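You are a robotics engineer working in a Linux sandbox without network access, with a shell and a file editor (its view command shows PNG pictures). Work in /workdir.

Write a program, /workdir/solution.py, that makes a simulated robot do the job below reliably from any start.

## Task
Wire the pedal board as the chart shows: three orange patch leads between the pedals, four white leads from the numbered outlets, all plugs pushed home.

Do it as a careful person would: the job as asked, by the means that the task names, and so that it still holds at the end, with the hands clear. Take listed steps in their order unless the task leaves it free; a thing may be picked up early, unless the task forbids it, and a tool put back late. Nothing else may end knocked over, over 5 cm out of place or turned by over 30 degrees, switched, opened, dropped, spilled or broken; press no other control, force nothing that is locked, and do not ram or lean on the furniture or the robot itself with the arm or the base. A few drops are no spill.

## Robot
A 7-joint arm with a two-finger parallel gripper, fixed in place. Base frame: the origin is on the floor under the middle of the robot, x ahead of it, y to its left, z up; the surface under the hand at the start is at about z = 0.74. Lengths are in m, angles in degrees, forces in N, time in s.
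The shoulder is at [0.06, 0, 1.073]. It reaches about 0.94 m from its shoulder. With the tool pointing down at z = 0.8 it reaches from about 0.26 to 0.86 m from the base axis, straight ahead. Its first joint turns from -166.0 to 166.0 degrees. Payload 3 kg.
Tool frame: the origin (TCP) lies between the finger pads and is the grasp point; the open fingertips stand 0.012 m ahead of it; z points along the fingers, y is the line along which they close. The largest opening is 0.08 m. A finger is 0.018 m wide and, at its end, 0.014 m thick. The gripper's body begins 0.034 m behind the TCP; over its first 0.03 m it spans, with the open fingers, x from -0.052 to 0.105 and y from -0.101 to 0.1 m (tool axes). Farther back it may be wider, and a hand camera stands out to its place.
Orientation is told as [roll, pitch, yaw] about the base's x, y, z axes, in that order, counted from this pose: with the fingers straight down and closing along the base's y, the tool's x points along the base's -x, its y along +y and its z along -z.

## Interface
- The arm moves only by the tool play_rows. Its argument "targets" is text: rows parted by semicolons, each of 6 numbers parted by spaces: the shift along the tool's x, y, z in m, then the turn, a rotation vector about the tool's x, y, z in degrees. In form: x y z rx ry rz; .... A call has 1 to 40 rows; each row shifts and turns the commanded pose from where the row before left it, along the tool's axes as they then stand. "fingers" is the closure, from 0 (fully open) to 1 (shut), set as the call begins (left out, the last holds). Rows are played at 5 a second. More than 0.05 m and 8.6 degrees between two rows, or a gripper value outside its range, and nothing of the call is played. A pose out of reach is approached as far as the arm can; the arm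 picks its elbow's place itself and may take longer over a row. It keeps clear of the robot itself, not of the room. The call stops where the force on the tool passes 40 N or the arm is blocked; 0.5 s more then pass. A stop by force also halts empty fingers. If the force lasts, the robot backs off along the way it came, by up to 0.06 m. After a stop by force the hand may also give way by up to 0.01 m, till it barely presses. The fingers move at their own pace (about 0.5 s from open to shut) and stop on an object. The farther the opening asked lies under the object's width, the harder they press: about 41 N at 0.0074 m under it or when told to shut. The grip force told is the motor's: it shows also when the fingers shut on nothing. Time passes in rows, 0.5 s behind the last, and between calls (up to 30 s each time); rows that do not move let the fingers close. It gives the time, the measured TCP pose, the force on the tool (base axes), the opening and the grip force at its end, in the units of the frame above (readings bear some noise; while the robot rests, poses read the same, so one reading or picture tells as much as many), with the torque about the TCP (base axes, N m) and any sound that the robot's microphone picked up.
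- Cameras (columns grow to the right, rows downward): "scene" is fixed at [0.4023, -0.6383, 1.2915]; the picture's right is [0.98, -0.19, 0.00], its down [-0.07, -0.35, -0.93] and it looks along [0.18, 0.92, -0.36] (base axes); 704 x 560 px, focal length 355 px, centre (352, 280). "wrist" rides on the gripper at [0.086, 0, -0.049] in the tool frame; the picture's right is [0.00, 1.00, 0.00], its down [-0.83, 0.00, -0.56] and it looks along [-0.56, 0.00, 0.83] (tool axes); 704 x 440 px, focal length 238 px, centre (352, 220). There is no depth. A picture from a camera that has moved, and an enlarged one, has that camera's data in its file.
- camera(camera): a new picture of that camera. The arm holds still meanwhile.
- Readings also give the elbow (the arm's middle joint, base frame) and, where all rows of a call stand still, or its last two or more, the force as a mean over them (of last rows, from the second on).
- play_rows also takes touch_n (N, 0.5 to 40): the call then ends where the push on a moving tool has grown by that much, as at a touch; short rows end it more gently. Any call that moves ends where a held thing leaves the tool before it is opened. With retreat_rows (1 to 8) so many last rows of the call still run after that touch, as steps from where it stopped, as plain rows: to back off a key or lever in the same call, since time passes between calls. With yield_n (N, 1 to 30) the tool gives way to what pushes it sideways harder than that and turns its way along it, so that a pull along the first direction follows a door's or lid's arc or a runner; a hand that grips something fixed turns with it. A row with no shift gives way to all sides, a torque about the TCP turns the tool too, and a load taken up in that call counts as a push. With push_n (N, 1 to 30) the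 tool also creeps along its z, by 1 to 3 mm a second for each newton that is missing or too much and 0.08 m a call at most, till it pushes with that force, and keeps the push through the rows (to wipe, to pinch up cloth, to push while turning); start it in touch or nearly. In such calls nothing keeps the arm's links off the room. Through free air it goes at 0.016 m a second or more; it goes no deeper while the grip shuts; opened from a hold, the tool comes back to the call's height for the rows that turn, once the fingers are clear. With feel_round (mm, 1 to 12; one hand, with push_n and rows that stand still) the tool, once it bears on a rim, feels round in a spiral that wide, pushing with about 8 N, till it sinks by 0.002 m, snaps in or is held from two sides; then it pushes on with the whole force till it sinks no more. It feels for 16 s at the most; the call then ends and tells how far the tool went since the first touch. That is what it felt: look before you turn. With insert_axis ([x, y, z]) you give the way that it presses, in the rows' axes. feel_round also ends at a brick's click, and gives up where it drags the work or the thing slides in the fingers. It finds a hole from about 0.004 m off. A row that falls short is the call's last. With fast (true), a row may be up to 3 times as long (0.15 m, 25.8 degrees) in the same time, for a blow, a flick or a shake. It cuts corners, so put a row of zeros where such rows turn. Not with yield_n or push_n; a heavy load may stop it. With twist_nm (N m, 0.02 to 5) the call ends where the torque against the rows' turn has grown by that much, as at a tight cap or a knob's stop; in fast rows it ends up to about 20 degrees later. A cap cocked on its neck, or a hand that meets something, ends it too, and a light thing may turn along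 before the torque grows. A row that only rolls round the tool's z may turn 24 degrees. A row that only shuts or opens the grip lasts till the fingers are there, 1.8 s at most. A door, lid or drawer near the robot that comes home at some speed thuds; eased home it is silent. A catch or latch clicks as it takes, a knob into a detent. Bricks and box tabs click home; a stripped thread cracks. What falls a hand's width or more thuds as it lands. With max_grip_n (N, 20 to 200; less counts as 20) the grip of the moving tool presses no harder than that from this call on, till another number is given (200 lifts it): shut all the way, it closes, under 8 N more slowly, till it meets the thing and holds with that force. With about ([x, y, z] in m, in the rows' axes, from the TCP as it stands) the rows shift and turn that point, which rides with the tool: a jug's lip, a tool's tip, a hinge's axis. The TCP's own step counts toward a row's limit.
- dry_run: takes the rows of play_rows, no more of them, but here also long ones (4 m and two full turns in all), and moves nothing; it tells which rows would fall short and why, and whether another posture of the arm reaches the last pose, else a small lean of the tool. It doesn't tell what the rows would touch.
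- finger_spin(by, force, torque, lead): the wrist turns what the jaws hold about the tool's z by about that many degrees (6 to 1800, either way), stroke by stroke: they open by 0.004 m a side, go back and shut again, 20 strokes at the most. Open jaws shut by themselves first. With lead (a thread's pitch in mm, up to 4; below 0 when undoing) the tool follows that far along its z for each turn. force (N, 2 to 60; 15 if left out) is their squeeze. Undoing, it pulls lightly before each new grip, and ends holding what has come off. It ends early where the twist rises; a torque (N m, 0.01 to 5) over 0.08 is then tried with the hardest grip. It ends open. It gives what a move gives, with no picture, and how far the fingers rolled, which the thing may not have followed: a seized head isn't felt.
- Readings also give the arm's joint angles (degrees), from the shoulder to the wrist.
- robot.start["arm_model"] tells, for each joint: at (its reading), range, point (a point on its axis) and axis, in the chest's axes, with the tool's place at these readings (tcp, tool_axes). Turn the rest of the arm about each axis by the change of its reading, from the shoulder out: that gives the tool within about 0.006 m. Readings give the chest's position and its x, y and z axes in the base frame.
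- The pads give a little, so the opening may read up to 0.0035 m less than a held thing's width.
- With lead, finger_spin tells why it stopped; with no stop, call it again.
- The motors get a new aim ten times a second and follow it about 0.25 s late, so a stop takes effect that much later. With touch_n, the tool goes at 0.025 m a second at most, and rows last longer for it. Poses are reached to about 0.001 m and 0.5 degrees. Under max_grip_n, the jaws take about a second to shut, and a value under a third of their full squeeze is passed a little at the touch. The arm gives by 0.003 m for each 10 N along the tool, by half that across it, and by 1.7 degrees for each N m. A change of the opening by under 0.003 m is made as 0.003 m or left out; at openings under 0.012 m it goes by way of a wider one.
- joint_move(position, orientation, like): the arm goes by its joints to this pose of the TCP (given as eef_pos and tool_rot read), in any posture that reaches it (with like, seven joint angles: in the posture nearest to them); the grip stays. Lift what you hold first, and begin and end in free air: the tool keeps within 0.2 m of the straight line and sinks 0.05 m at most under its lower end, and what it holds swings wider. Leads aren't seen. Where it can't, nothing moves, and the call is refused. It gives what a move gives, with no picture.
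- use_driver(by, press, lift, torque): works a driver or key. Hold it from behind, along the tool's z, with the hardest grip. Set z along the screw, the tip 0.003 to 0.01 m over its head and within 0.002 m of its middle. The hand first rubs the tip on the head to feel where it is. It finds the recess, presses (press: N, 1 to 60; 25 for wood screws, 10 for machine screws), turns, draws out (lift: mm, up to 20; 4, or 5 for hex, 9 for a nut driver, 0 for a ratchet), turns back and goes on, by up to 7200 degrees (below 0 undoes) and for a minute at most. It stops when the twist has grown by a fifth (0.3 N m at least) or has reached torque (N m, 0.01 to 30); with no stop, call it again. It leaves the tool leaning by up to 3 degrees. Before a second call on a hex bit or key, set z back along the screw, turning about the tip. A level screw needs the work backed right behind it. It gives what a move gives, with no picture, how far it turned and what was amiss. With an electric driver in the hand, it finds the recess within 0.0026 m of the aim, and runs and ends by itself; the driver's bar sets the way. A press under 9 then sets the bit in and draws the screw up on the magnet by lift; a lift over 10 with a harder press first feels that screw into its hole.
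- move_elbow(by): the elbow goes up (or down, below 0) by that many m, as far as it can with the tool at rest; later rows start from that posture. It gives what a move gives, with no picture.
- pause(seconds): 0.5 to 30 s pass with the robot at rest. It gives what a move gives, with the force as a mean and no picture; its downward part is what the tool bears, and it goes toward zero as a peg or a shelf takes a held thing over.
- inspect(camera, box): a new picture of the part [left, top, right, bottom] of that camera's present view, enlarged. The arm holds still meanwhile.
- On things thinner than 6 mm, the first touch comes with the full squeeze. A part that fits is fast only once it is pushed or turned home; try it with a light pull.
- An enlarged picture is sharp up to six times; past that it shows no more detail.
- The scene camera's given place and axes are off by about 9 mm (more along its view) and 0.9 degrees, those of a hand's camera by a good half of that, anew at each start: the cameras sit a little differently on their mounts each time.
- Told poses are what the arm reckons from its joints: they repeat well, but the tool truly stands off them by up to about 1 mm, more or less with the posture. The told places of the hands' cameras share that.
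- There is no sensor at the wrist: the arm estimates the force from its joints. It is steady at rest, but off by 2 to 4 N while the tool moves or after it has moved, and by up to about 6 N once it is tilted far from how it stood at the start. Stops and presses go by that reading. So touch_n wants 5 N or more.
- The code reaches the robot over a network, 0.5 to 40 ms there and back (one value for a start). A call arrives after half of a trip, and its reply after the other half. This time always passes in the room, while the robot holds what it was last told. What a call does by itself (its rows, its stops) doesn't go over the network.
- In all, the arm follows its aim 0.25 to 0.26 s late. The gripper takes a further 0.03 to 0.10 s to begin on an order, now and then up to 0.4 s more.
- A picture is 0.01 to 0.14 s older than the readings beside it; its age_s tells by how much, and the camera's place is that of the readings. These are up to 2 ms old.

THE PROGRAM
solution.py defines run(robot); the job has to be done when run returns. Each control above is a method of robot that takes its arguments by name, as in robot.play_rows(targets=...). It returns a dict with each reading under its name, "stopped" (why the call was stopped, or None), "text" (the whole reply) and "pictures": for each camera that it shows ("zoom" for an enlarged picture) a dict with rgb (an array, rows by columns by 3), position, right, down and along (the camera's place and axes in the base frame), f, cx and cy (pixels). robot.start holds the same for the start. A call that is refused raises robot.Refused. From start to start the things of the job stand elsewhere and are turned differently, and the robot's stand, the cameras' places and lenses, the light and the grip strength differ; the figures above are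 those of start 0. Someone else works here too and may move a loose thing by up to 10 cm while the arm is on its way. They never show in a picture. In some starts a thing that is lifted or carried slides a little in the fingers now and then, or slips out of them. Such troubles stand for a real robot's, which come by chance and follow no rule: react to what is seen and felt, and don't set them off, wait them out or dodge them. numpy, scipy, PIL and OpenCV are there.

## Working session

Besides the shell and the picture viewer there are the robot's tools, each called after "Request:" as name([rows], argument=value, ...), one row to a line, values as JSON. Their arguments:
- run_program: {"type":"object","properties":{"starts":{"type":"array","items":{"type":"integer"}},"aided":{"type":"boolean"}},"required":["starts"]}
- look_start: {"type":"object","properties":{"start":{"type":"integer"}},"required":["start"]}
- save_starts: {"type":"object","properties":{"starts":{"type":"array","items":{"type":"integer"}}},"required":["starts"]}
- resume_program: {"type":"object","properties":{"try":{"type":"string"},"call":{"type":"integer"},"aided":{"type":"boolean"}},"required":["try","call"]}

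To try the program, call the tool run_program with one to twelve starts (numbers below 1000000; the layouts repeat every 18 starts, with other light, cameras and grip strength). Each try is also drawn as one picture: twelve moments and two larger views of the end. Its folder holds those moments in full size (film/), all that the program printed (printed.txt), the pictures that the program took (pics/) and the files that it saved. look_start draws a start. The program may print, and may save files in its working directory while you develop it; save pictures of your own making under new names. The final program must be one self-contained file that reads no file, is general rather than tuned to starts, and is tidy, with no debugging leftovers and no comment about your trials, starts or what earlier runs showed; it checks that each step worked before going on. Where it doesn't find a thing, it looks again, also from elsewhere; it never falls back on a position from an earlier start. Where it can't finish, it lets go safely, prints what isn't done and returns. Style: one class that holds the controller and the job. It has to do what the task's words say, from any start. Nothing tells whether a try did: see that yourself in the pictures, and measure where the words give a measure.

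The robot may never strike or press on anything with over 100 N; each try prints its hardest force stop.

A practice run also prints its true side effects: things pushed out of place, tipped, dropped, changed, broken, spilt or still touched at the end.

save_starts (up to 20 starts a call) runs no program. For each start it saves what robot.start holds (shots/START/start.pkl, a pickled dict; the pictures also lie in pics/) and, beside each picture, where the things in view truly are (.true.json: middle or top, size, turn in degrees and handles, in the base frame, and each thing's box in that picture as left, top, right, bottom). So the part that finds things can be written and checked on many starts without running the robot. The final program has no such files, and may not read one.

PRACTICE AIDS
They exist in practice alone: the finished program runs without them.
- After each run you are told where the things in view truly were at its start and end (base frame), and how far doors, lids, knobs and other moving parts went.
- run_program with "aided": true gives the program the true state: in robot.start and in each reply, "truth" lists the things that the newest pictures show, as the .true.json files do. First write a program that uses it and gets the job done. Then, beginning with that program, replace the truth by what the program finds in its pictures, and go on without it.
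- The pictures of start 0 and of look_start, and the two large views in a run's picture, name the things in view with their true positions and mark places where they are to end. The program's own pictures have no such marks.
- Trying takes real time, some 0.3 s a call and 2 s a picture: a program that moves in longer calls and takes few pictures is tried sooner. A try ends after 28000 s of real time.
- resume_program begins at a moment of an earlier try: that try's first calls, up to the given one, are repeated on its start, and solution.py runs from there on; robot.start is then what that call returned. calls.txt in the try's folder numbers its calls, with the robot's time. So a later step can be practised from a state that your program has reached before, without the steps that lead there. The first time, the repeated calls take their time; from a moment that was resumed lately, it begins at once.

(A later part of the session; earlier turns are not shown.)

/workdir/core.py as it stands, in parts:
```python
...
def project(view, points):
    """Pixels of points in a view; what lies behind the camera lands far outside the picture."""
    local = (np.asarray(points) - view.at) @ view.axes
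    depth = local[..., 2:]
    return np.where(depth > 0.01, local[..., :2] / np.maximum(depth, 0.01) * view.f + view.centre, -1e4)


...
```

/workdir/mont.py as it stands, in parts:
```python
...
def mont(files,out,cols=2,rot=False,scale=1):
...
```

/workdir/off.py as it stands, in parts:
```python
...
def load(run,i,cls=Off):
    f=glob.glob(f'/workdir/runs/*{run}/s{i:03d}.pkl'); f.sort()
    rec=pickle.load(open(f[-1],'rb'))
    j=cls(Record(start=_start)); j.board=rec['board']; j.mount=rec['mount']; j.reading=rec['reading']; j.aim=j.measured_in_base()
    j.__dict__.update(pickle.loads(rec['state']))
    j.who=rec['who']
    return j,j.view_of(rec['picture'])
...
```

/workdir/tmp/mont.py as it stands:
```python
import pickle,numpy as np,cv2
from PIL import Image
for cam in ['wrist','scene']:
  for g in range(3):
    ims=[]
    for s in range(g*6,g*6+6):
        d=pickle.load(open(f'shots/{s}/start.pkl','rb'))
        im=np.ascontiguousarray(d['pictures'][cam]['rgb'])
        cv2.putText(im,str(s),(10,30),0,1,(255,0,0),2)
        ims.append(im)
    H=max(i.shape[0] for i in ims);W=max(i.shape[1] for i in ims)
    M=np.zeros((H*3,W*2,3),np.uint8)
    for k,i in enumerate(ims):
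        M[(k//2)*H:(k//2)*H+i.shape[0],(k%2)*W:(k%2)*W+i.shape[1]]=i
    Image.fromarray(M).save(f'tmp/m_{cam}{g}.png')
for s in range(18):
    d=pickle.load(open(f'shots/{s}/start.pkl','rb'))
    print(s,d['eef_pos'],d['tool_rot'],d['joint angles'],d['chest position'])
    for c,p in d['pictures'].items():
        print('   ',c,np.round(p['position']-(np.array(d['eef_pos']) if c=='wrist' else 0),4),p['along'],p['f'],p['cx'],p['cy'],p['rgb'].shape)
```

```bash
cd /workdir && ls && cat src/00_head.py src/10_arm.py
```

```text
__pycache__
build.sh
core.py
dev.py
devjob.py
geo.py
mont.py
off.py
pics
runs
shots
solution.py
src
start0
tmp
"""Wire the pedal board as its chart shows.

The sockets serve as a target to place the board and to calibrate the wrist camera.  All later work is
done in the board's frame: its origin is on the bench under the middle of the row of sockets, x runs to
the right along that row, y into the board and z up.  A heading of 0 points at the board.
"""
import itertools
from types import SimpleNamespace as Record

import cv2
import numpy as np
from scipy.optimize import least_squares
from scipy.spatial.transform import Rotation

UP = np.array([0.0, 0.0, 1.0])
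INTO = np.array([0.0, 1.0, 0.0])
ALONG = np.array([1.0, 0.0, 0.0])

# The board (m).
BENCH_Z = 0.74
SOCKET_Z = 0.0432
PEDAL_TOP = 0.0665
BOARD_HALF = 0.31
PEDAL_X = (-0.240, -0.132, 0.132, 0.240)
SOCKET_X = np.array([-273, -240, -207, -165, -132, -99, -51, -17, 17, 51, 99, 132, 165, 207, 240, 273]) / 1000
SOCKET_NAMES = ("FUZZ IN", "FUZZ 9V", "FUZZ OUT", "DRIVE IN", "DRIVE 9V", "DRIVE OUT", "outlet 1", "outlet 2",
                "outlet 3", "outlet 4", "CHORUS IN", "CHORUS 9V", "CHORUS OUT", "ECHO IN", "ECHO 9V", "ECHO OUT")
SOCKET_KINDS = tuple("patch" if name.endswith(("IN", "OUT")) else "power" for name in SOCKET_NAMES)
SOCKETS = np.column_stack([SOCKET_X, np.zeros(16), np.full(16, SOCKET_Z)])

# The arm (m).
CAMERA_AT = np.array([0.086, 0.0, -0.049])
FINGER_AHEAD = 0.012
FINGER_HALF_WIDTH = 0.009
FINGER_THICK = 0.014
FULL_OPENING = 0.08
TOOL_DOWN = np.diag([-1.0, 1.0, -1.0])


def turn(axes, angles):
    return Rotation.from_euler(axes, angles, degrees=True).as_matrix()


def attitude(heading=0.0, lean=0.0, roll=0.0):
    """Tool axes in the board's frame: the camera trails the heading; lean points the fingers ahead."""
    return turn("ZYX", [heading, roll, lean]) @ turn("z", 90) @ TOOL_DOWN


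def direction(heading):
    angle = np.radians(heading)
    return np.stack([-np.sin(angle), np.cos(angle), np.zeros_like(angle)], -1)


def wrap(angle):
    return (angle + 180) % 360 - 180


def ramp(value, low, high):
    return np.clip((value - low) / (high - low), 0, 1)


def project(view, points):
    """Pixels of points in a view; what lies behind the camera lands far outside the picture."""
    local = (np.asarray(points) - view.at) @ view.axes
    depth = local[..., 2:]
    return np.where(depth > 0.01, local[..., :2] / np.maximum(depth, 0.01) * view.f + view.centre, -1e4)


def cast(view, pixels, point, normal):
    """Where the rays of pixels meet a plane."""
    pixels = np.asarray(pixels, float)
    rays = np.concatenate([(pixels - view.centre) / view.f, np.ones(pixels.shape[:-1] + (1,))], -1) @ view.axes.T
    return view.at + rays * (((point - view.at) @ normal) / (rays @ normal))[..., None]


def sample(image, pixels, outside=0):
    """Values of an image at fractional pixels of any shape."""
    flat = np.asarray(pixels, np.float32).reshape(-1, 2)
    count = len(flat)
    flat = np.pad(flat, ((0, -count % 1024), (0, 0))).reshape(-1, 1024, 2)
    values = cv2.remap(image, flat, None, cv2.INTER_LINEAR, borderValue=(outside,) * 4)
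    return values.reshape((-1,) + image.shape[2:])[:count].reshape(np.shape(pixels)[:-1] + image.shape[2:])


def rectify(view, image, corner, across, down, size, outside=0):
    """A view's image laid on a plane: pixel (column, row) is at corner + column * across + row * down."""
    lens = np.array([[view.f, 0, view.centre[0]], [0, view.f, view.centre[1]], [0, 0, 1]])
    plane = lens @ view.axes.T @ np.column_stack([across, down, corner - view.at])
    flat = cv2.warpPerspective(image, plane, size, flags=cv2.INTER_LINEAR | cv2.WARP_INVERSE_MAP,
                               borderValue=(outside,) * 4)
    depth = plane[2, 0] * np.arange(size[0]) + plane[2, 1] * np.arange(size[1])[:, None] + plane[2, 2]
    flat[depth < 0.01] = outside
    return flat


def peak(scores):
    """Fractional (column, row) and height of the maximum of a map; None if it lies on the rim."""
    row, column = np.unravel_index(scores.argmax(), scores.shape)
    if not (0 < row < scores.shape[0] - 1 and 0 < column < scores.shape[1] - 1):
        return None
    offsets = [0.5 * (a - c) / min(a - 2 * b + c, -1e-9)
               for a, b, c in (scores[row, column - 1:column + 2], scores[row - 1:row + 2, column])]
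    return np.array([column, row]) + offsets, scores[row, column]


class PedalBoardJob:
    """Holds the controller, the perception and the job."""

    def __init__(self, robot):
        self.robot = robot
        self.reading = robot.start
        self.board = np.array([0.0, 0.0, BENCH_Z, 0.0])
        self.mount = np.zeros(6)
        self.aim = self.measured_in_base()
        self.shoulder = np.array(robot.start["chest position"]) + robot.start["arm_model"]["point"][0]

    # ------------------------------------------------------------------ moving

    def to_board(self, position, axes, board=None):
        board = self.board if board is None else board
        spin = turn("z", board[3])
        return (position - board[:3]) @ spin, spin.T @ axes

    def measured_in_base(self):
        return np.array(self.reading["eef_pos"]), turn("xyz", self.reading["tool_rot"]) @ TOOL_DOWN

    def pose(self):
        return self.to_board(*self.measured_in_base())

    def aimed(self):
        return self.to_board(*self.aim)

    def force(self):
        return np.array(self.reading["contact_force"]) @ turn("z", self.board[3])

    def rows_through(self, poses, step):
        position, axes = self.aimed()
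        rows = []
        for goal, goal_axes in poses:
            spin = Rotation.from_matrix(axes.T @ goal_axes).as_rotvec()
            count = int(max(np.linalg.norm(goal - position) / step, np.degrees(np.linalg.norm(spin)) / 8.4)) + 1
            for _ in range(count):
                rows.append(np.r_[(goal - position) @ axes / count, np.degrees(spin) / count])
                axes = axes @ Rotation.from_rotvec(spin / count).as_matrix()
            position = goal
        return rows

    def play(self, rows, goal, opening=None, **options):
        """Plays rows that end at the goal pose and tells whether they ran through."""
        if opening is not None:
            options["fingers"] = float(np.clip(1 - opening / FULL_OPENING, 0, 1))
        for first in range(0, len(rows), 40):
            text = "; ".join(" ".join(f"{value:.6f}" for value in row) for row in rows[first:first + 40])
            self.reading = self.robot.play_rows(targets=text, **options)
            if self.reading["stopped"]:
                break
        spin = turn("z", self.board[3])
        self.aim = spin @ goal[0] + self.board[:3], spin @ goal[1]
        if self.reading["stopped"] or "commanded pose is now" in self.reading["text"]:
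            self.aim = self.measured_in_base()
        return not self.reading["stopped"]

    def move(self, *poses, step=0.048, rest=0, **options):
        return self.play(self.rows_through(poses, step) + [np.zeros(6)] * rest, poses[-1], **options)

    def set_opening(self, opening):
        return self.play([np.zeros(6)], self.aimed(), opening=opening)

    # ------------------------------------------------------------------ pictures

    def view_of(self, picture, board=None, mount=None):
        """A picture with its camera's place in the board's frame, set right by the mount's calibration."""
        mount = self.mount if mount is None else mount
        told = Rotation.from_matrix(np.column_stack([picture["right"], picture["down"], picture["along"]]))
        at, axes = self.to_board(picture["position"] + told.apply(mount[:3]),
                                 (told * Rotation.from_rotvec(mount[3:])).as_matrix(), board)
        return Record(rgb=np.ascontiguousarray(picture["rgb"]), at=at, axes=axes, f=picture["f"],
                      centre=np.array([picture["cx"], picture["cy"]]) - 0.5, picture=picture)

    def shoot(self, box=None):
        if box is None:
            return self.view_of(self.robot.camera(camera="wrist")["pictures"]["wrist"])
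        return self.view_of(self.robot.inspect(camera="wrist", box=[int(v) for v in box])["pictures"]["zoom"])
```

```bash
cd /workdir && cat src/20_board.py devjob.py off.py mont.py build.sh; cat solution.py
```

```text
    # ------------------------------------------------------------------ finding the board

    @staticmethod
    def pedal_colours(rgb):
        """How red, yellow, blue and green each pixel is, with the picture's colour cast taken out."""
        image = cv2.GaussianBlur(rgb, (0, 0), 0.8).astype(np.float32)
        pixels = image[::4, ::4].reshape(-1, 3)
        light, top = pixels.mean(1), pixels.max(1)
        pale = (light > np.percentile(light, 60)) & (top < 250) & (pixels.min(1) > 0.55 * top)
        if pale.sum() > 50:
            image /= np.median(pixels[pale] / light[pale, None], 0)
        r, g, b = cv2.split(image + 6)
        return cv2.merge([ramp(r / np.maximum(g, b), 1.6, 2.2) * ramp(b / g, 0.6, 0.8),
                          ramp(np.minimum(r, 1.25 * g) / b, 1.7, 2.3) * ramp(g / r, 0.62, 0.72),
                          ramp(b / r, 1.9, 2.6) * ramp(b / g, 1.3, 1.5),
                          ramp(g / np.maximum(r, b), 1.2, 1.45)])

    def place_by_colours(self, views, reach, spins, cell):
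        """Moves the board's frame to the best row of red, yellow, blue and green; returns the match, 0 to 1."""
        side = int(2 * reach / cell)
        corner = np.array([-reach, -reach, SOCKET_Z])
        colours = np.max([rectify(view, self.pedal_colours(view.rgb), corner, cell * ALONG, cell * INTO, (side, side))
                          for view in views], 0)
        colours = cv2.split(cv2.GaussianBlur(colours, (0, 0), 0.028 / cell) + np.float32(0.03))
        best = (-1.0,)
        for spin in spins:
            match = 1.0
            for colour, x in zip(colours, PEDAL_X):
                shift = turn("z", spin) @ [x, 0.042, 0] / cell
                match = match * cv2.warpAffine(colour, np.array([[1, 0, -shift[0]], [0, 1, -shift[1]]]), (side, side))
            row, column = np.unravel_index(match.argmax(), match.shape)
            best = max(best, (match[row, column] ** 0.25, column * cell - reach, row * cell - reach, spin))
        if best[0] > 0.4:
            self.shift_board(best[1], best[2], 0, best[3])
        return best[0]

    def shift_board(self, x, y, z, spin):
        self.board = self.board + np.r_[turn("z", self.board[3]) @ [x, y, z], spin]

    @staticmethod
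    def socket_match(face, kind, cell, blur):
        """Correlation of a rectified face with the rings of a socket, for each pixel as the middle."""
        half = int(0.0052 / cell)
        radius = np.hypot(*np.mgrid[-2 * half:2 * half + 1, -2 * half:2 * half + 1]) * cell
        if kind == "patch":
            rings = np.select([radius < 0.0033, radius < 0.0062], [0.1, 1.0], 0.5)
        else:
            rings = np.select([radius < 0.0029, radius < 0.0042, radius < 0.0056], [0.1, 1.0, 0.1], 0.7)
        rings = cv2.GaussianBlur(rings.astype(np.float32), (0, 0), blur / cell)[half:-half, half:-half]
        disc = (radius[half:-half, half:-half] <= 0.0052).astype(np.float32)
        rings = (rings - np.average(rings, weights=disc)) * disc
        grey = face.min(2).astype(np.float32)
        mean = cv2.filter2D(grey, -1, disc / disc.sum())
        spread = np.maximum(cv2.filter2D(grey * grey, -1, disc / disc.sum()) - mean * mean, 0) + 9
        return cv2.filter2D(grey, -1, rings / np.linalg.norm(rings)) / np.sqrt(spread * disc.sum())

    def place_by_sockets(self, view):
        """Moves the board's frame to where the whole row of sockets fits a view; returns the mean match."""
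        cell, corner = 0.0006, np.array([-0.33, 0, SOCKET_Z + 0.05])
        face = rectify(view, view.rgb, corner, cell * ALONG, -cell * UP, (1100, 166))
        maps = {kind: cv2.dilate(self.socket_match(face, kind, cell, 0.0009), np.ones((3, 3)))
                for kind in ("patch", "power")}
        best = (-1.0,)
        y, z, x = np.meshgrid(np.arange(-0.03, 0.031, 0.002), np.arange(-0.008, 0.009, 0.004),
                              np.arange(-0.016, 0.017, 0.001))
        shifts = np.column_stack([x.ravel(), y.ravel(), z.ravel()])
        for spin in np.arange(-5, 5.1, 0.4):
            match = 0
            for socket, kind in zip(SOCKETS @ turn("z", spin).T, SOCKET_KINDS):
                rays = socket + shifts - view.at
                spots = view.at - corner - rays * (view.at[1] / rays[:, 1:2])
                match = match + sample(maps[kind], spots[:, [0, 2]] * [1 / cell, -1 / cell]) / 16
            best = max(best, (match.max(), *shifts[match.argmax()], spin))
        if best[0] > 0.45:
            self.shift_board(*best[1:])
        return best[0]

    def spot_socket(self, view, index, within):
        """The pixel of an empty socket's middle, if it shows within that distance of where it is expected."""
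        pixel = project(view, SOCKETS[index])
        grain = np.linalg.norm(SOCKETS[index] - view.at) / view.f
        if grain > 0.0017 or (pixel < 12).any() or (pixel > np.array(view.rgb.shape[1::-1]) - 12).any():
            return None
        cell = 0.00025
        rim, half = int(0.0055 / cell), int((within + 0.0055) / cell)
        corner = SOCKETS[index] + half * cell * (UP - ALONG)
        face = rectify(view, view.rgb, corner, cell * ALONG, -cell * UP, (2 * half + 1,) * 2)
        found = peak(self.socket_match(face, SOCKET_KINDS[index], cell, 0.0003 + 0.4 * grain)[rim:-rim, rim:-rim])
        if found is None or found[1] < 0.62:
            return None
        column, row = (found[0] + rim) * cell
        return project(view, corner + column * ALONG - row * UP)

    def adjust(self, pictures, within):
        """Fits the board's place and the camera's mount to the sockets; returns their number and the misfit."""
        sightings = []
        for picture in pictures:
            view = self.view_of(picture)
            spots = {index: self.spot_socket(view, index, within) for index in range(16)}
            spots = {index: pixel for index, pixel in spots.items() if pixel is not None}
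            if spots:
                sightings.append((picture, SOCKETS[list(spots)], np.array(list(spots.values()))))
        count = sum(len(points) for _, points, _ in sightings)
        if count < 6:
            return count, np.inf

        def misfit(values):
            parts = [(project(self.view_of(picture, values[:4], values[4:]), points) - pixels).ravel()
                     * 240 / picture["f"] for picture, points, pixels in sightings]
            priors = np.r_[(values[2] - BENCH_Z) / 0.004, values[4:7] / 0.006, values[7:] / 0.01]
            return np.concatenate(parts + [0.15 * priors])

        fit = least_squares(misfit, np.r_[self.board, self.mount], loss="soft_l1", f_scale=0.3,
                            x_scale=[0.001] * 3 + [0.1] + [0.001] * 6, max_nfev=30)
        self.board, self.mount = fit.x[:4], fit.x[4:]
        return count, np.median(np.abs(fit.fun[:2 * count]))

    def spot_board(self):
        """Places the board roughly by its colours, looking about with the hand until they show."""
        pictures = self.robot.start["pictures"]
        position, axes = self.aimed()
        for swing in (None, 25, -25, 50, -50, -75, -100):
            if swing is not None:
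                spin = turn("z", swing)
                self.move((spin @ position * [1, 1, 0] + 0.36 * UP, spin @ axes))
                pictures = {name: self.robot.camera(camera=name)["pictures"][name] for name in ("wrist", "scene")}
            if self.place_by_colours([self.view_of(p) for p in pictures.values()], 1.1, range(0, 360, 4), 0.008) > 0.4:
                return True
        return False

    def survey_board(self):
        """Places the board exactly and calibrates the camera from views that are turned against each other."""
        if not self.spot_board():
            return False
        for back, height in ((0.19, 0.19), (0.17, 0.17), (0.21, 0.21), (0.15, 0.16)):
            self.move((np.array([0, -back, height]), attitude(0, 15)), rest=1, opening=FULL_OPENING)
            picture = self.shoot().picture
            self.place_by_colours([self.view_of(picture)], 0.5, np.arange(-15, 15.1, 1), 0.004)
            if self.place_by_sockets(self.view_of(picture)) > 0.45 and self.adjust([picture], 0.003)[1] < 0.4:
                break
        else:
            return False
        pictures = [picture]
        for x, y, z, heading, lean, roll in ((-0.07, -0.11, 0.12, -32, 14, -10), (0, -0.09, 0.17, 0, -18, 0),
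                                             (0.07, -0.11, 0.12, 32, 14, 10), (0, -0.12, 0.12, 0, 0, 0)):
            self.move((np.array([x, y, z]), attitude(heading, lean, roll)), rest=2)
            pictures.append(self.shoot_at(SOCKETS[7:9].mean(0), 1.7).picture)
            self.adjust(pictures, 0.007)
        count, misfit = self.adjust(pictures, 0.002)
        return count >= 20 and misfit < 0.3

    def shoot_at(self, point, zoom):
        """An enlarged picture round a point."""
        lens = self.robot.start["pictures"]["wrist"]
        size = np.array(lens["rgb"].shape[1::-1])
        view = self.hand_view(*self.pose())
        half = size / zoom / 2
        middle = np.clip(project(view, point), half, size - half)
        return self.shoot(np.r_[middle - half, middle + half].round())

    def hand_view(self, position, axes):
        """The wrist camera's whole view, without a picture, for a pose of the tool."""
        lens = self.robot.start["pictures"]["wrist"]
        told = turn("y", -34.2) @ turn("z", 90)
        return Record(at=position + axes @ (CAMERA_AT + told @ self.mount[:3]), f=lens["f"],
                      axes=axes @ told @ Rotation.from_rotvec(self.mount[3:]).as_matrix(),
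                      centre=np.array([lens["cx"], lens["cy"]]) - 0.5)

import sys,time,pickle,json; sys.path.insert(0,'/workdir')
from core import *
import core
np.set_printoptions(precision=2,suppress=True,linewidth=200)
SKIP=('time','eef_pos','tool_rot','contact_force','moment','finger_gap','grip_force','joint angles','elbow','chest position','chest axes','mean force',"joints allow a turn about the tool's z of",'stops so far')
class Dev(PedalBoardJob):
    def __init__(s,robot):
        super().__init__(robot); s.log=[]; s.t0=time.time(); s.f=open('log.txt','w'); s.nshot=0
    def say(s,*a):
        print(*a,file=s.f,flush=True)
    def play(s,rows,goal,opening=None,**o):
        t=time.time(); ok=super().play(rows,goal,opening=opening,**o); r=s.reading
        p,R=s.pose()
        extra=[l for l in r['text'].split('\n') if l.split(':')[0] not in SKIP]
        import inspect
        who=[f.function for f in inspect.stack(0)[1:4] if f.function not in('move','set_opening','play')][0]
        s.say('  [%s] t %.1f rows %d'%(who,r['time'],len(rows)),'at',p*1e3,'err',(p-goal[0])*1e3,np.degrees(Rotation.from_matrix(R@goal[1].T).as_rotvec()),'F',s.force().round(1),'gap %.1f'%(r['finger_gap']*1e3),'q4 %.0f'%r['joint angles'][3],o or '',extra or '','real %.0f/%.0f'%(time.time()-t,time.time()-s.t0))
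        return ok
    def shoot(s,box=None):
        v=super().shoot(box)
        import inspect
        who=[f.function for f in inspect.stack(0)[1:4] if f.function not in('shoot_at',)][0]
        rec=dict(picture=v.picture,who=who,board=s.board.copy(),mount=s.mount.copy(),reading={k:x for k,x in s.reading.items() if k not in('pictures','truth')},
                 state=pickle.dumps({k:x for k,x in s.__dict__.items() if k in getattr(s,'KEEP',())}))
        pickle.dump(rec,open('s%03d.pkl'%s.nshot,'wb')); s.say('  shot',s.nshot,who); s.nshot+=1
        return v
    def adjust(s,pictures,within):
        t=time.process_time(); r=super().adjust(pictures,within); s.say('adjust',r,'board',s.board*[1e3,1e3,1e3,1],'mount',s.mount[:3]*1e3,np.degrees(s.mount[3:]),'cpu %.2f'%(time.process_time()-t)); return r
    def place_by_colours(s,*a):
        t=time.process_time(); r=super().place_by_colours(*a); s.say('colours %.2f'%r,s.board*[1e3,1e3,1e3,1],'cpu %.2f'%(time.process_time()-t)); return r
    def place_by_sockets(s,*a):
        t=time.process_time(); r=super().place_by_sockets(*a); s.say('sockets %.2f'%r,s.board*[1e3,1e3,1e3,1],'cpu %.2f'%(time.process_time()-t)); return r
import sys; sys.path.insert(0,'/workdir')
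from devjob import *
from mont import mont
from PIL import Image
import glob,os
_start=pickle.load(open('/workdir/shots/0/start.pkl','rb'))
class Off(PedalBoardJob):
    def say(s,*a): print(*a)
def load(run,i,cls=Off):
    f=glob.glob(f'/workdir/runs/*{run}/s{i:03d}.pkl'); f.sort()
    rec=pickle.load(open(f[-1],'rb'))
    j=cls(Record(start=_start)); j.board=rec['board']; j.mount=rec['mount']; j.reading=rec['reading']; j.aim=j.measured_in_base()
    j.__dict__.update(pickle.loads(rec['state']))
    j.who=rec['who']
    return j,j.view_of(rec['picture'])
def ortho(v,z=0.004,cell=0.001,box=(-.38,.38,-.38,0.0),im=None):
    return rectify(v,v.rgb if im is None else im,np.array([box[0],box[3],z]),cell*ALONG,-cell*INTO,(int((box[1]-box[0])/cell),int((box[3]-box[2])/cell)))
import sys,numpy as np,cv2
from PIL import Image
def mont(files,out,cols=2,rot=False,scale=1):
    ims=[]
    for f in files:
        im=np.array(Image.open(f).convert('RGB')) if isinstance(f,str) else f
        if rot: im=im[::-1,::-1]
        if scale!=1: im=cv2.resize(im,None,fx=scale,fy=scale,interpolation=cv2.INTER_AREA)
        im=np.ascontiguousarray(im)
        if isinstance(f,str): cv2.putText(im,f.split('/')[-1][:-4],(5,18),0,0.55,(255,0,255),2)
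        ims.append(im)
    H=max(i.shape[0] for i in ims);W=max(i.shape[1] for i in ims)
    rows=(len(ims)+cols-1)//cols
    M=np.zeros((H*rows,W*cols,3),np.uint8)
    for k,i in enumerate(ims):
        M[(k//cols)*H:(k//cols)*H+i.shape[0],(k%cols)*W:(k%cols)*W+i.shape[1]]=i
    Image.fromarray(M).save(out)
if __name__=='__main__':
    a=sys.argv[1:]
    cols=2;rot=False;scale=1
    while a[0].startswith('-'):
        if a[0]=='-r': rot=True;a=a[1:]
        elif a[0]=='-c': cols=int(a[1]);a=a[2:]
        elif a[0]=='-s': scale=float(a[1]);a=a[2:]
    mont(a[1:],a[0],cols,rot,scale)
#!/bin/bash
cd /workdir; cat src/[0-9]*.py > core.py; python3 -c "import core"
import sys; sys.path.insert(0,'/workdir')
from devjob import *
G=dict(patch=(0.0065,0.046,0.0105),power=(0.0055,0.02275,0.0))
def true_plug(j,k):
    t=[t for t in j.robot.start['truth'] if 'plug' in t['name']][k]
    kind=t['name'].split()[0]; h=wrap(t['yaw']-90-90-j.board[3])
    if abs(h)>90: h=wrap(h+180)
    p=j.to_board(np.array(t['centre']),np.eye(3))[0]-direction(h)*G[kind][2]; p[2]=G[kind][0]
    return kind,p,h
def grab(j,k,lean=0):
    kind,p,h=true_plug(j,k); r,tip,_=G[kind]; R=attitude(h,lean)
    z=0.0012+0.012*np.cos(np.radians(lean))+0.009*abs(np.sin(np.radians(lean)))
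    g=p-direction(h)*(0.002+(z-r)*np.tan(np.radians(lean))); g[2]=z
    j.move((g+0.05*UP,R),opening=2*r+0.008); j.shoot_at(p,2.5)
    j.move((g,R)); j.shoot_at(p,3); q=j.pose()
    j.set_opening(0); j.shoot_at(p+direction(h)*0.005,4)
    held=(p+direction(h)*tip-q[0])@q[1]; held[1]=0
    j.move((g+0.03*UP,R))
    return kind,held
def probe(j,kind,held,k,lean,tests,roll=0):
    for dx,dz,dl,dh in tests:
        R=attitude(dh,lean+dl,roll); S=SOCKETS[k]+[dx/1e3,0,dz/1e3]-R@held
        j.move((S-0.006*INTO,R))
        j.say('TEST',dx,dz,dl,dh)
        j.move((S+(0.014 if kind=='patch' else 0.005)*INTO,R),touch_n=9)
        p,Q=j.pose(); j.say('    tip',(p+Q@held-SOCKETS[k])*1e3)
        j.shoot_at(p,4)
def front(j,held,k,lean,roll=0):
    R=attitude(0,lean,roll); S=SOCKETS[k]-R@held
    j.move((S-0.025*INTO,R),rest=1); j.shoot_at(S-0.005*INTO-0.004*UP,4); j.shoot_at(SOCKETS[k],6)
def home(j,kind,held,k,lean,roll=0):
    R=attitude(0,lean,roll); S=SOCKETS[k]-R@held; d=0.03 if kind=='patch' else 0.0095
    j.move((S-0.006*INTO,R)); j.move((S+(d+0.006)*INTO,R),touch_n=30)
    p,Q=j.pose(); j.say('    tip',(p+Q@held-SOCKETS[k])*1e3)
    j.move((S+d*INTO,R)); j.set_opening(0.019); j.shoot_at(p,3); j.move((j.aimed()[0]+0.05*UP,R)); j.shoot_at(SOCKETS[k],3)
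def run(robot):
    j=Dev(robot); x=robot.start['eef_pos'][0]
    j.survey_board()
    if abs(x-0.1201)<1e-3:
        kind,held=grab(j,6); front(j,held,5,0)
        probe(j,kind,held,5,0,[(1,0,0,0),(-1.5,0,0,0),(2,0,0,0),(0,1,0,0),(0,-1.5,0,0),(0,2,0,0),(-3,0,0,0)]); home(j,kind,held,5,0)
    elif abs(x-0.0978)<1e-3:
        kind,held=grab(j,0,17); front(j,held,1,17,10)
        probe(j,kind,held,1,17,[(0,0,0,0),(1,0,0,0),(0,-1,0,0),(0,1.5,0,0),(-2,0,0,0)],10); home(j,kind,held,1,17,10)
    elif abs(x-0.058)<1e-3:
        kind,held=grab(j,3); front(j,held,3,0)
        probe(j,kind,held,3,0,[(0,0,3,0),(0,0,-3,0),(0,0,6,0),(0,0,0,4),(0,0,-8,0)]); home(j,kind,held,3,0)
    elif abs(x-0.2583)<1e-3:
        kind,held=grab(j,4); front(j,held,4,0)
        probe(j,kind,held,4,0,[(1,0,0,0),(-1.5,0,0,0),(0,1,0,0),(0,-1.5,0,0),(0,0,5,0),(0,2.5,0,0)])
        R=attitude(); rr=j.play([np.zeros(6)]*3,j.aimed(),push_n=20,feel_round=5,insert_axis=[-1,0,0]); p,Q=j.pose(); j.say('    tip',(p+Q@held-SOCKETS[4])*1e3); j.shoot_at(p,4)
    else:
        c=j.view_of(robot.start['pictures']['scene']); out=[]
        for h in (0,-90):
            p=np.array([c.at[0],c.at[1],0])+[0.22,0.0,0.2]; p[1]=-0.16
            d=p-c.at; head=np.degrees(np.arctan2(-d[0],d[1])); el=np.degrees(np.arctan2(-d[2],np.hypot(d[0],d[1])))
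            R=attitude(head+90,0,-el*0.6) if h==0 else attitude(head,-el*0.5)
            j.say(head,el); j.move((p,R),rest=2,opening=0.02)
            m=project(c,p-R[:,2]*0.06); box=np.r_[m-[100,80],m+[100,80]].clip(0,[704,560,704,560]).astype(int).tolist()
            out.append((j.view_of(robot.inspect(camera='scene',box=box)['pictures']['zoom']),j.pose()))
        pickle.dump(out,open('hand.pkl','wb'))
        j.move((np.array([0.36,-0.08,0.1]),attitude())); j.move((np.array([0.36,-0.08,0.02]),attitude()))
        for z in (0.014,0.013,0.012,0.011,0.010,0.009): j.move((np.array([0.36,-0.08,z]),attitude()),rest=2)
        j.move((np.array([0.36,-0.08,0.1]),attitude()))
```

```bash
cd /workdir && cat runs/007_start0/log.txt | cut -c1-330; echo; cat runs/007_start8/log.txt | cut -c1-330 | tail -32
```

```text
colours 0.84 [444. 492. 740. 316.] cpu 0.56
  [survey_board] t 2.9 rows 8 at [   0.58 -189.47  189.4 ] err [ 0.58  0.53 -0.6 ] [ 0.    0.1  -0.07] F [-0.4  0.4  0.9] gap 79.9 q4 158   real 7/8
  shot 0 survey_board
colours 0.72 [424.06 500.14 740.   318.  ] cpu 0.15
sockets 0.75 [441.01 514.48 744.   319.4 ] cpu 0.41
adjust (12, np.float64(0.026918985348639603)) board [440.25 516.25 740.91 319.11] mount [-0.   -1.55  1.34] [0.12 0.27 0.31] cpu 0.15
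  [survey_board] t 5.4 rows 6 at [ -71.06 -109.88  119.99] err [-1.06  0.12 -0.01] [ 0.24 -0.02 -0.06] F [-0.5 -0.7  1.8] gap 79.9 q4 130   real 6/18
  shot 1 survey_board
adjust (23, np.float64(0.035970246058577314)) board [437.8  512.32 741.71 319.11] mount [-1.03 -5.38 -2.28] [-0.13  0.28  0.33] cpu 0.33
  [survey_board] t 8.0 rows 8 at [ -0.03 -90.26 170.49] err [-0.03 -0.26  0.49] [-0.1   0.1  -0.04] F [-0.3 -1.5  1.1] gap 79.9 q4 112   real 7/27
  shot 2 survey_board
adjust (29, np.float64(0.0601385558446111)) board [438.48 512.94 740.68 318.73] mount [ 1.34 -5.24 -1.09] [-0.06 -0.06  0.58] cpu 0.42
  [survey_board] t 10.6 rows 8 at [  70.14 -109.61  120.62] err [0.14 0.39 0.62] [ 0.07 -0.29  0.08] F [-0.5  1.2  1.7] gap 79.9 q4 135   real 6/36
  shot 3 survey_board
adjust (39, np.float64(0.061795330629279055)) board [438.71 513.26 740.92 318.63] mount [ 1.91 -4.77 -1.08] [-0.05 -0.13  0.65] cpu 0.51
  [survey_board] t 13.1 rows 7 at [   0.27 -119.1   119.98] err [ 0.27  0.9  -0.02] [ 0.2  -0.2  -0.03] F [1.5 0.8 1.5] gap 79.9 q4 134   real 6/47
  shot 4 survey_board
adjust (45, np.float64(0.05894252254538096)) board [438.73 513.22 740.85 318.63] mount [ 1.87 -4.83 -1.08] [-0.05 -0.13  0.66] cpu 0.53
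adjust (45, np.float64(0.05856085081249792)) board [438.72 513.22 740.84 318.63] mount [ 1.88 -4.83 -1.08] [-0.05 -0.13  0.66] cpu 0.35
  [grab] t 15.0 rows 2 at [-48.01 -90.01  63.76] err [-0.03  0.11  0.56] [-0.14 -0.18 -0.1 ] F [-0.9 -0.2  1.3] gap 20.7 q4 125   real 4/55
  shot 5 grab
  [grab] t 16.0 rows 2 at [-48.22 -89.93  13.06] err [-0.23  0.19 -0.14] [-0.02 -0.1   0.  ] F [-0.5  0.1  2.8] gap 20.7 q4 123   real 2/61
  shot 6 grab
  [grab] t 17.0 rows 1 at [-48.24 -90.21  12.96] err [-0.25 -0.09 -0.24] [-0.02 -0.1   0.  ] F [-0.8  0.5  3.1] gap 11.6 q4 124   real 4/69
  shot 7 grab
  [grab] t 17.8 rows 1 at [-47.99 -89.59  43.36] err [0.   0.53 0.16] [-0.02 -0.1   0.  ] F [-1.2 -0.4  0.1] gap 11.6 q4 125   real 5/76
  [front] t 18.9 rows 3 at [-99.21 -72.74  50.46] err [-0.21  0.12  0.7 ] [ 0.3  -0.   -0.03] F [ 0.3 -1.1  2. ] gap 11.6 q4 119   real 9/85
  shot 8 front
  shot 9 front
  [probe] t 19.8 rows 1 at [-98.08 -53.89  50.16] err [-0.08 -0.03  0.4 ] [ 0.2  -0.1  -0.13] F [-1.5  0.2  1.4] gap 11.6 q4 115   real 6/97
TEST 1 0 0 0
  [probe] t 21.1 rows 1 at [-99.34 -34.61  49.96] err [-1.34 -0.75  0.2 ] [0.   0.   0.17] F [-2.9 -4.1  4. ] gap 11.6 q4 110 {'touch_n': 9}  real 15/112
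    tip [-0.48 13.25  0.2 ]
  shot 10 probe
  [probe] t 21.9 rows 1 at [-100.22  -54.04   49.76] err [ 0.28 -0.18 -0.  ] [ 0.1  -0.1  -0.13] F [0.3 1.  1.2] gap 11.6 q4 115   real 7/123
TEST -1.5 0 0 0
  [probe] t 23.7 rows 1 at [-100.22  -35.12   49.46] err [ 0.28 -1.26 -0.3 ] [-0.   -0.1  -0.13] F [-0.4 -2.3  0.9] gap 11.6 q4 110 {'touch_n': 9} ["stopped in row 1: the force on the tool changed by as much as was asked; the commanded pose now lies on the row's line, as far along as the tool got"] real 17/140
    tip [-1.1  12.74 -0.3 ]
  shot 11 probe
  [probe] t 24.5 rows 1 at [-96.88 -53.9   50.16] err [ 0.12 -0.04  0.4 ] [ 0.1  -0.   -0.03] F [-0.5  1.   1.2] gap 11.6 q4 115   real 7/150
TEST 2 0 0 0
  [probe] t 26.3 rows 1 at [-99.11 -35.47  50.06] err [-2.11 -1.62  0.3 ] [-0.1   0.1   0.57] F [-4.5 -3.8  2.3] gap 11.6 q4 111 {'touch_n': 9} ["stopped in row 1: the force on the tool changed by as much as was asked; the commanded pose now lies on the row's line, as far along as the tool got"] real 17/167
    tip [-0.6  12.37  0.22]
  shot 12 probe
  [probe] t 27.1 rows 1 at [-97.06 -53.39  50.96] err [1.94 0.47 0.2 ] [ 0.2  -0.3  -0.63] F [-0.6  1.2  0.3] gap 11.6 q4 115   real 8/178
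TEST 0 1 0 0
  [probe] t 28.4 rows 1 at [-99.24 -35.18  50.66] err [-0.24 -1.33 -0.1 ] [ 0.1  -0.1   0.07] F [-5.  -4.5  0.7] gap 11.6 q4 111 {'touch_n': 9}  real 15/193
    tip [-0.28 12.68  0.98]
  shot 13 probe
  [probe] t 29.2 rows 1 at [-96.75 -52.98  48.46] err [2.25 0.87 0.2 ] [ 0.2  -0.1  -0.53] F [-0.2  0.2  2.5] gap 11.6 q4 115   real 8/203
TEST 0 -1.5 0 0
  [probe] t 30.5 rows 1 at [-97.2  -46.72  47.86] err [  1.8  -12.86  -0.4 ] [ 0.1  -0.1  -0.43] F [-0.3  0.1  3.3] gap 11.6 q4 113 {'touch_n': 9} ["stopped in row 1: the force on the tool changed by as much as was asked; the commanded pose now lies on the row's line, as far along as the tool got"] real 12/216
    tip [ 2.17  1.15 -1.82]
  shot 14 probe
  [probe] t 31.3 rows 1 at [-98.91 -53.56  51.86] err [0.09 0.3  0.1 ] [ 0.1  -0.2   0.07] F [ 1.2 -0.1  2.5] gap 11.6 q4 115   real 7/226
TEST 0 2 0 0
  [probe] t 32.6 rows 1 at [-99.54 -35.59  51.86] err [-0.54 -1.73  0.1 ] [-0.1  -0.1   0.17] F [-2.9 -3.7  0.6] gap 11.6 q4 111 {'touch_n': 9}  real 15/240
    tip [-0.68 12.26  2.02]
  shot 15 probe
  [probe] t 33.4 rows 1 at [-102.05  -53.92   50.36] err [-0.05 -0.07  0.6 ] [ 0.2  -0.2  -0.03] F [-0.2  0.9  1.5] gap 11.6 q4 115   real 7/250
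TEST -3 0 0 0
  [probe] t 34.8 rows 1 at [-101.29  -44.19   50.16] err [  0.71 -10.34   0.4 ] [-0.   -0.3  -0.43] F [1.1 0.7 1. ] gap 11.2 q4 112 {'touch_n': 9} ["stopped in row 1: the force on the tool changed by as much as was asked; the commanded pose now lies on the row's line, as far along as the tool got"] real 14/264
    tip [-1.9   3.66  0.4 ]
  shot 16 probe
  [home] t 35.7 rows 1 at [-99.95 -54.2   49.96] err [-0.95 -0.34  0.2 ] [-0.1   0.3   0.67] F [-0.8  0.4  1.3] gap 11.2 q4 115   real 8/274
  [home] t 37.9 rows 1 at [-99.64 -17.02  51.26] err [-0.64 -5.16  1.5 ] [-0.7   0.2   0.47] F [  1.  -18.5   9.2] gap 10.9 q4 106 {'touch_n': 30}  real 27/301
    tip [-1.06 30.75  0.92]
  [home] t 38.6 rows 1 at [-99.62 -16.74  51.26] err [-0.62  1.12  1.5 ] [-0.3   0.3   0.37] F [-0.7  1.5  2.8] gap 10.9 q4 106   real 6/308
  [home] t 39.6 rows 1 at [-99.88 -17.5   49.66] err [-0.88  0.36 -0.1 ] [0.1  0.5  0.37] F [ 0.7 -1.6  0.3] gap 19.0 q4 107   real 4/312
  shot 17 home
  [home] t 40.5 rows 2 at [-99.97 -17.71  99.66] err [-0.97  0.15 -0.1 ] [0.1  0.5  0.37] F [-0.6  1.3  1.5] gap 19.0 q4 108   real 2/317
  shot 18 home

TEST 0 0 3 0
  [probe] t 21.0 rows 1 at [-165.84  -38.5    47.97] err [-0.84 -4.68  0.58] [ 0.1  -0.1  -0.08] F [-0.5 -1.7  0.1] gap 11.2 q4 108 {'touch_n': 9} ["stopped in row 1: the force on the tool changed by as much as was asked; the commanded pose now lies on the row's line, as far along as the tool got"] real 12/90
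    tip [-0.77  9.33  0.66]
  shot 10 probe
  [probe] t 21.8 rows 1 at [-164.21  -53.22   51.77] err [ 0.79 -0.1  -0.59] [ 0.2   0.2  -0.08] F [-0.7  2.3 -2.2] gap 11.2 q4 108   real 5/97
TEST 0 0 -3 0
  [probe] t 23.4 rows 1 at [-165.45  -36.15   51.67] err [-0.45 -3.03 -0.69] [0.2  0.2  0.22] F [-1.8 -1.1 -1. ] gap 11.2 q4 104 {'touch_n': 9} ["stopped in row 1: the force on the tool changed by as much as was asked; the commanded pose now lies on the row's line, as far along as the tool got"] real 13/110
    tip [-0.66 11.   -0.53]
  shot 11 probe
  [probe] t 24.4 rows 2 at [-163.8   -54.55   44.97] err [ 1.2  -0.57  0.09] [-0.5   0.1  -0.16] F [-0.3  1.6 -0.9] gap 11.2 q4 113   real 7/118
TEST 0 0 6 0
  [probe] t 25.8 rows 1 at [-165.43  -41.03   45.57] err [-0.43 -7.06  0.69] [-0.6  -0.    0.13] F [-1.1 -2.1  0.1] gap 11.2 q4 110 {'touch_n': 9} ["stopped in row 1: the force on the tool changed by as much as was asked; the commanded pose now lies on the row's line, as far along as the tool got"] real 11/130
    tip [-0.54  6.92  0.19]
  shot 12 probe
  [probe] t 26.6 rows 1 at [-159.87  -53.79   49.07] err [ 1.82 -0.37 -0.82] [ 0.51 -0.17 -0.47] F [-0.2 -0.9 -0.5] gap 11.2 q4 110   real 6/137
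TEST 0 0 0 4
  [probe] t 28.1 rows 1 at [-162.8   -38.29   49.17] err [-1.12 -4.87 -0.72] [ 0.21 -0.09  0.03] F [-2.9 -2.4 -0.2] gap 11.2 q4 107 {'touch_n': 9} ["stopped in row 1: the force on the tool changed by as much as was asked; the commanded pose now lies on the row's line, as far along as the tool got"] real 12/149
    tip [-1.13  9.15 -0.55]
  shot 13 probe
  [probe] t 29.1 rows 2 at [-161.99  -52.27   56.77] err [ 3.01 -0.12  0.33] [ 0.1  -0.1  -0.06] F [-0.6  2.  -0.1] gap 11.2 q4 104   real 7/158
TEST 0 0 -8 0
  [probe] t 30.4 rows 1 at [-164.58  -44.11   56.47] err [  0.42 -11.96   0.03] [0.1  0.   0.13] F [-2.5 -1.3  1. ] gap 11.2 q4 102 {'touch_n': 9} ["stopped in row 1: the force on the tool changed by as much as was asked; the commanded pose now lies on the row's line, as far along as the tool got"] real 11/169
    tip [0.32 2.06 0.11]
  shot 14 probe
  [home] t 31.3 rows 1 at [-162.96  -52.74   50.67] err [2.04 0.8  0.78] [ 0.1   0.1  -0.37] F [-0.6 -1.1 -0.1] gap 11.2 q4 110   real 7/177
  [home] t 33.5 rows 1 at [-165.82  -19.6    48.87] err [-0.82 -8.06 -1.02] [-0.8  -0.    0.03] F [ -2.9 -19.8   2.1] gap 11.2 q4 101 {'touch_n': 30}  real 21/198
    tip [-0.84 27.84 -1.68]
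  [home] t 34.2 rows 1 at [-165.82  -19.6    48.87] err [-0.82 -2.06 -1.02] [-0.5   0.1  -0.07] F [-7.  -3.9 -3.2] gap 11.2 q4 102   real 5/203
  [home] t 35.5 rows 1 at [-165.82  -19.6    48.87] err [-0.82 -2.06 -1.02] [-0.5   0.2  -0.07] F [-0.2 -1.   0.1] gap 19.2 q4 102   real 6/209
  shot 15 home
  [home] t 36.7 rows 2 at [-162.55  -16.75  101.17] err [2.45 0.78 1.28] [ 0.    0.3  -0.57] F [-0.2  0.5 -0.5] gap 19.2 q4 103   real 3/213
  shot 16 home
```

```bash
cd /workdir && cat > tmp/h.py <<'E'
import sys; sys.path.insert(0,'/workdir')
from off import *
out=pickle.load(open('/workdir/runs/007_start9/hand.pkl','rb'))
ims=[]
for v,(p,R) in out:
    im=v.rgb.copy(); print(im.shape,p,R.round(2), v.f)
    # grid in tool frame
    for z in np.arange(0.01,-0.131,-0.01):
        for x in np.arange(-0.06,0.111,0.01):
            a=project(v,p+R@[x,0,z]); cv2.circle(im,tuple(int(t) for t in a),1 if abs(x)>1e-6 and abs(z)>1e-6 else 2,(255,0,255),-1)
    ims.append(im)
mont(ims,'/workdir/tmp/a.png',2)
E
python3 tmp/h.py
```

```text
(560, 704, 3) [ 0.   -0.16  0.2 ] [[ 0.02 -0.82  0.57]
 [-1.   -0.02  0.01]
 [ 0.   -0.57 -0.82]] 999.7
(560, 704, 3) [ 0.   -0.16  0.2 ] [[-0.88 -0.02 -0.48]
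 [-0.02  1.   -0.01]
 [ 0.48 -0.   -0.88]] 999.7
```

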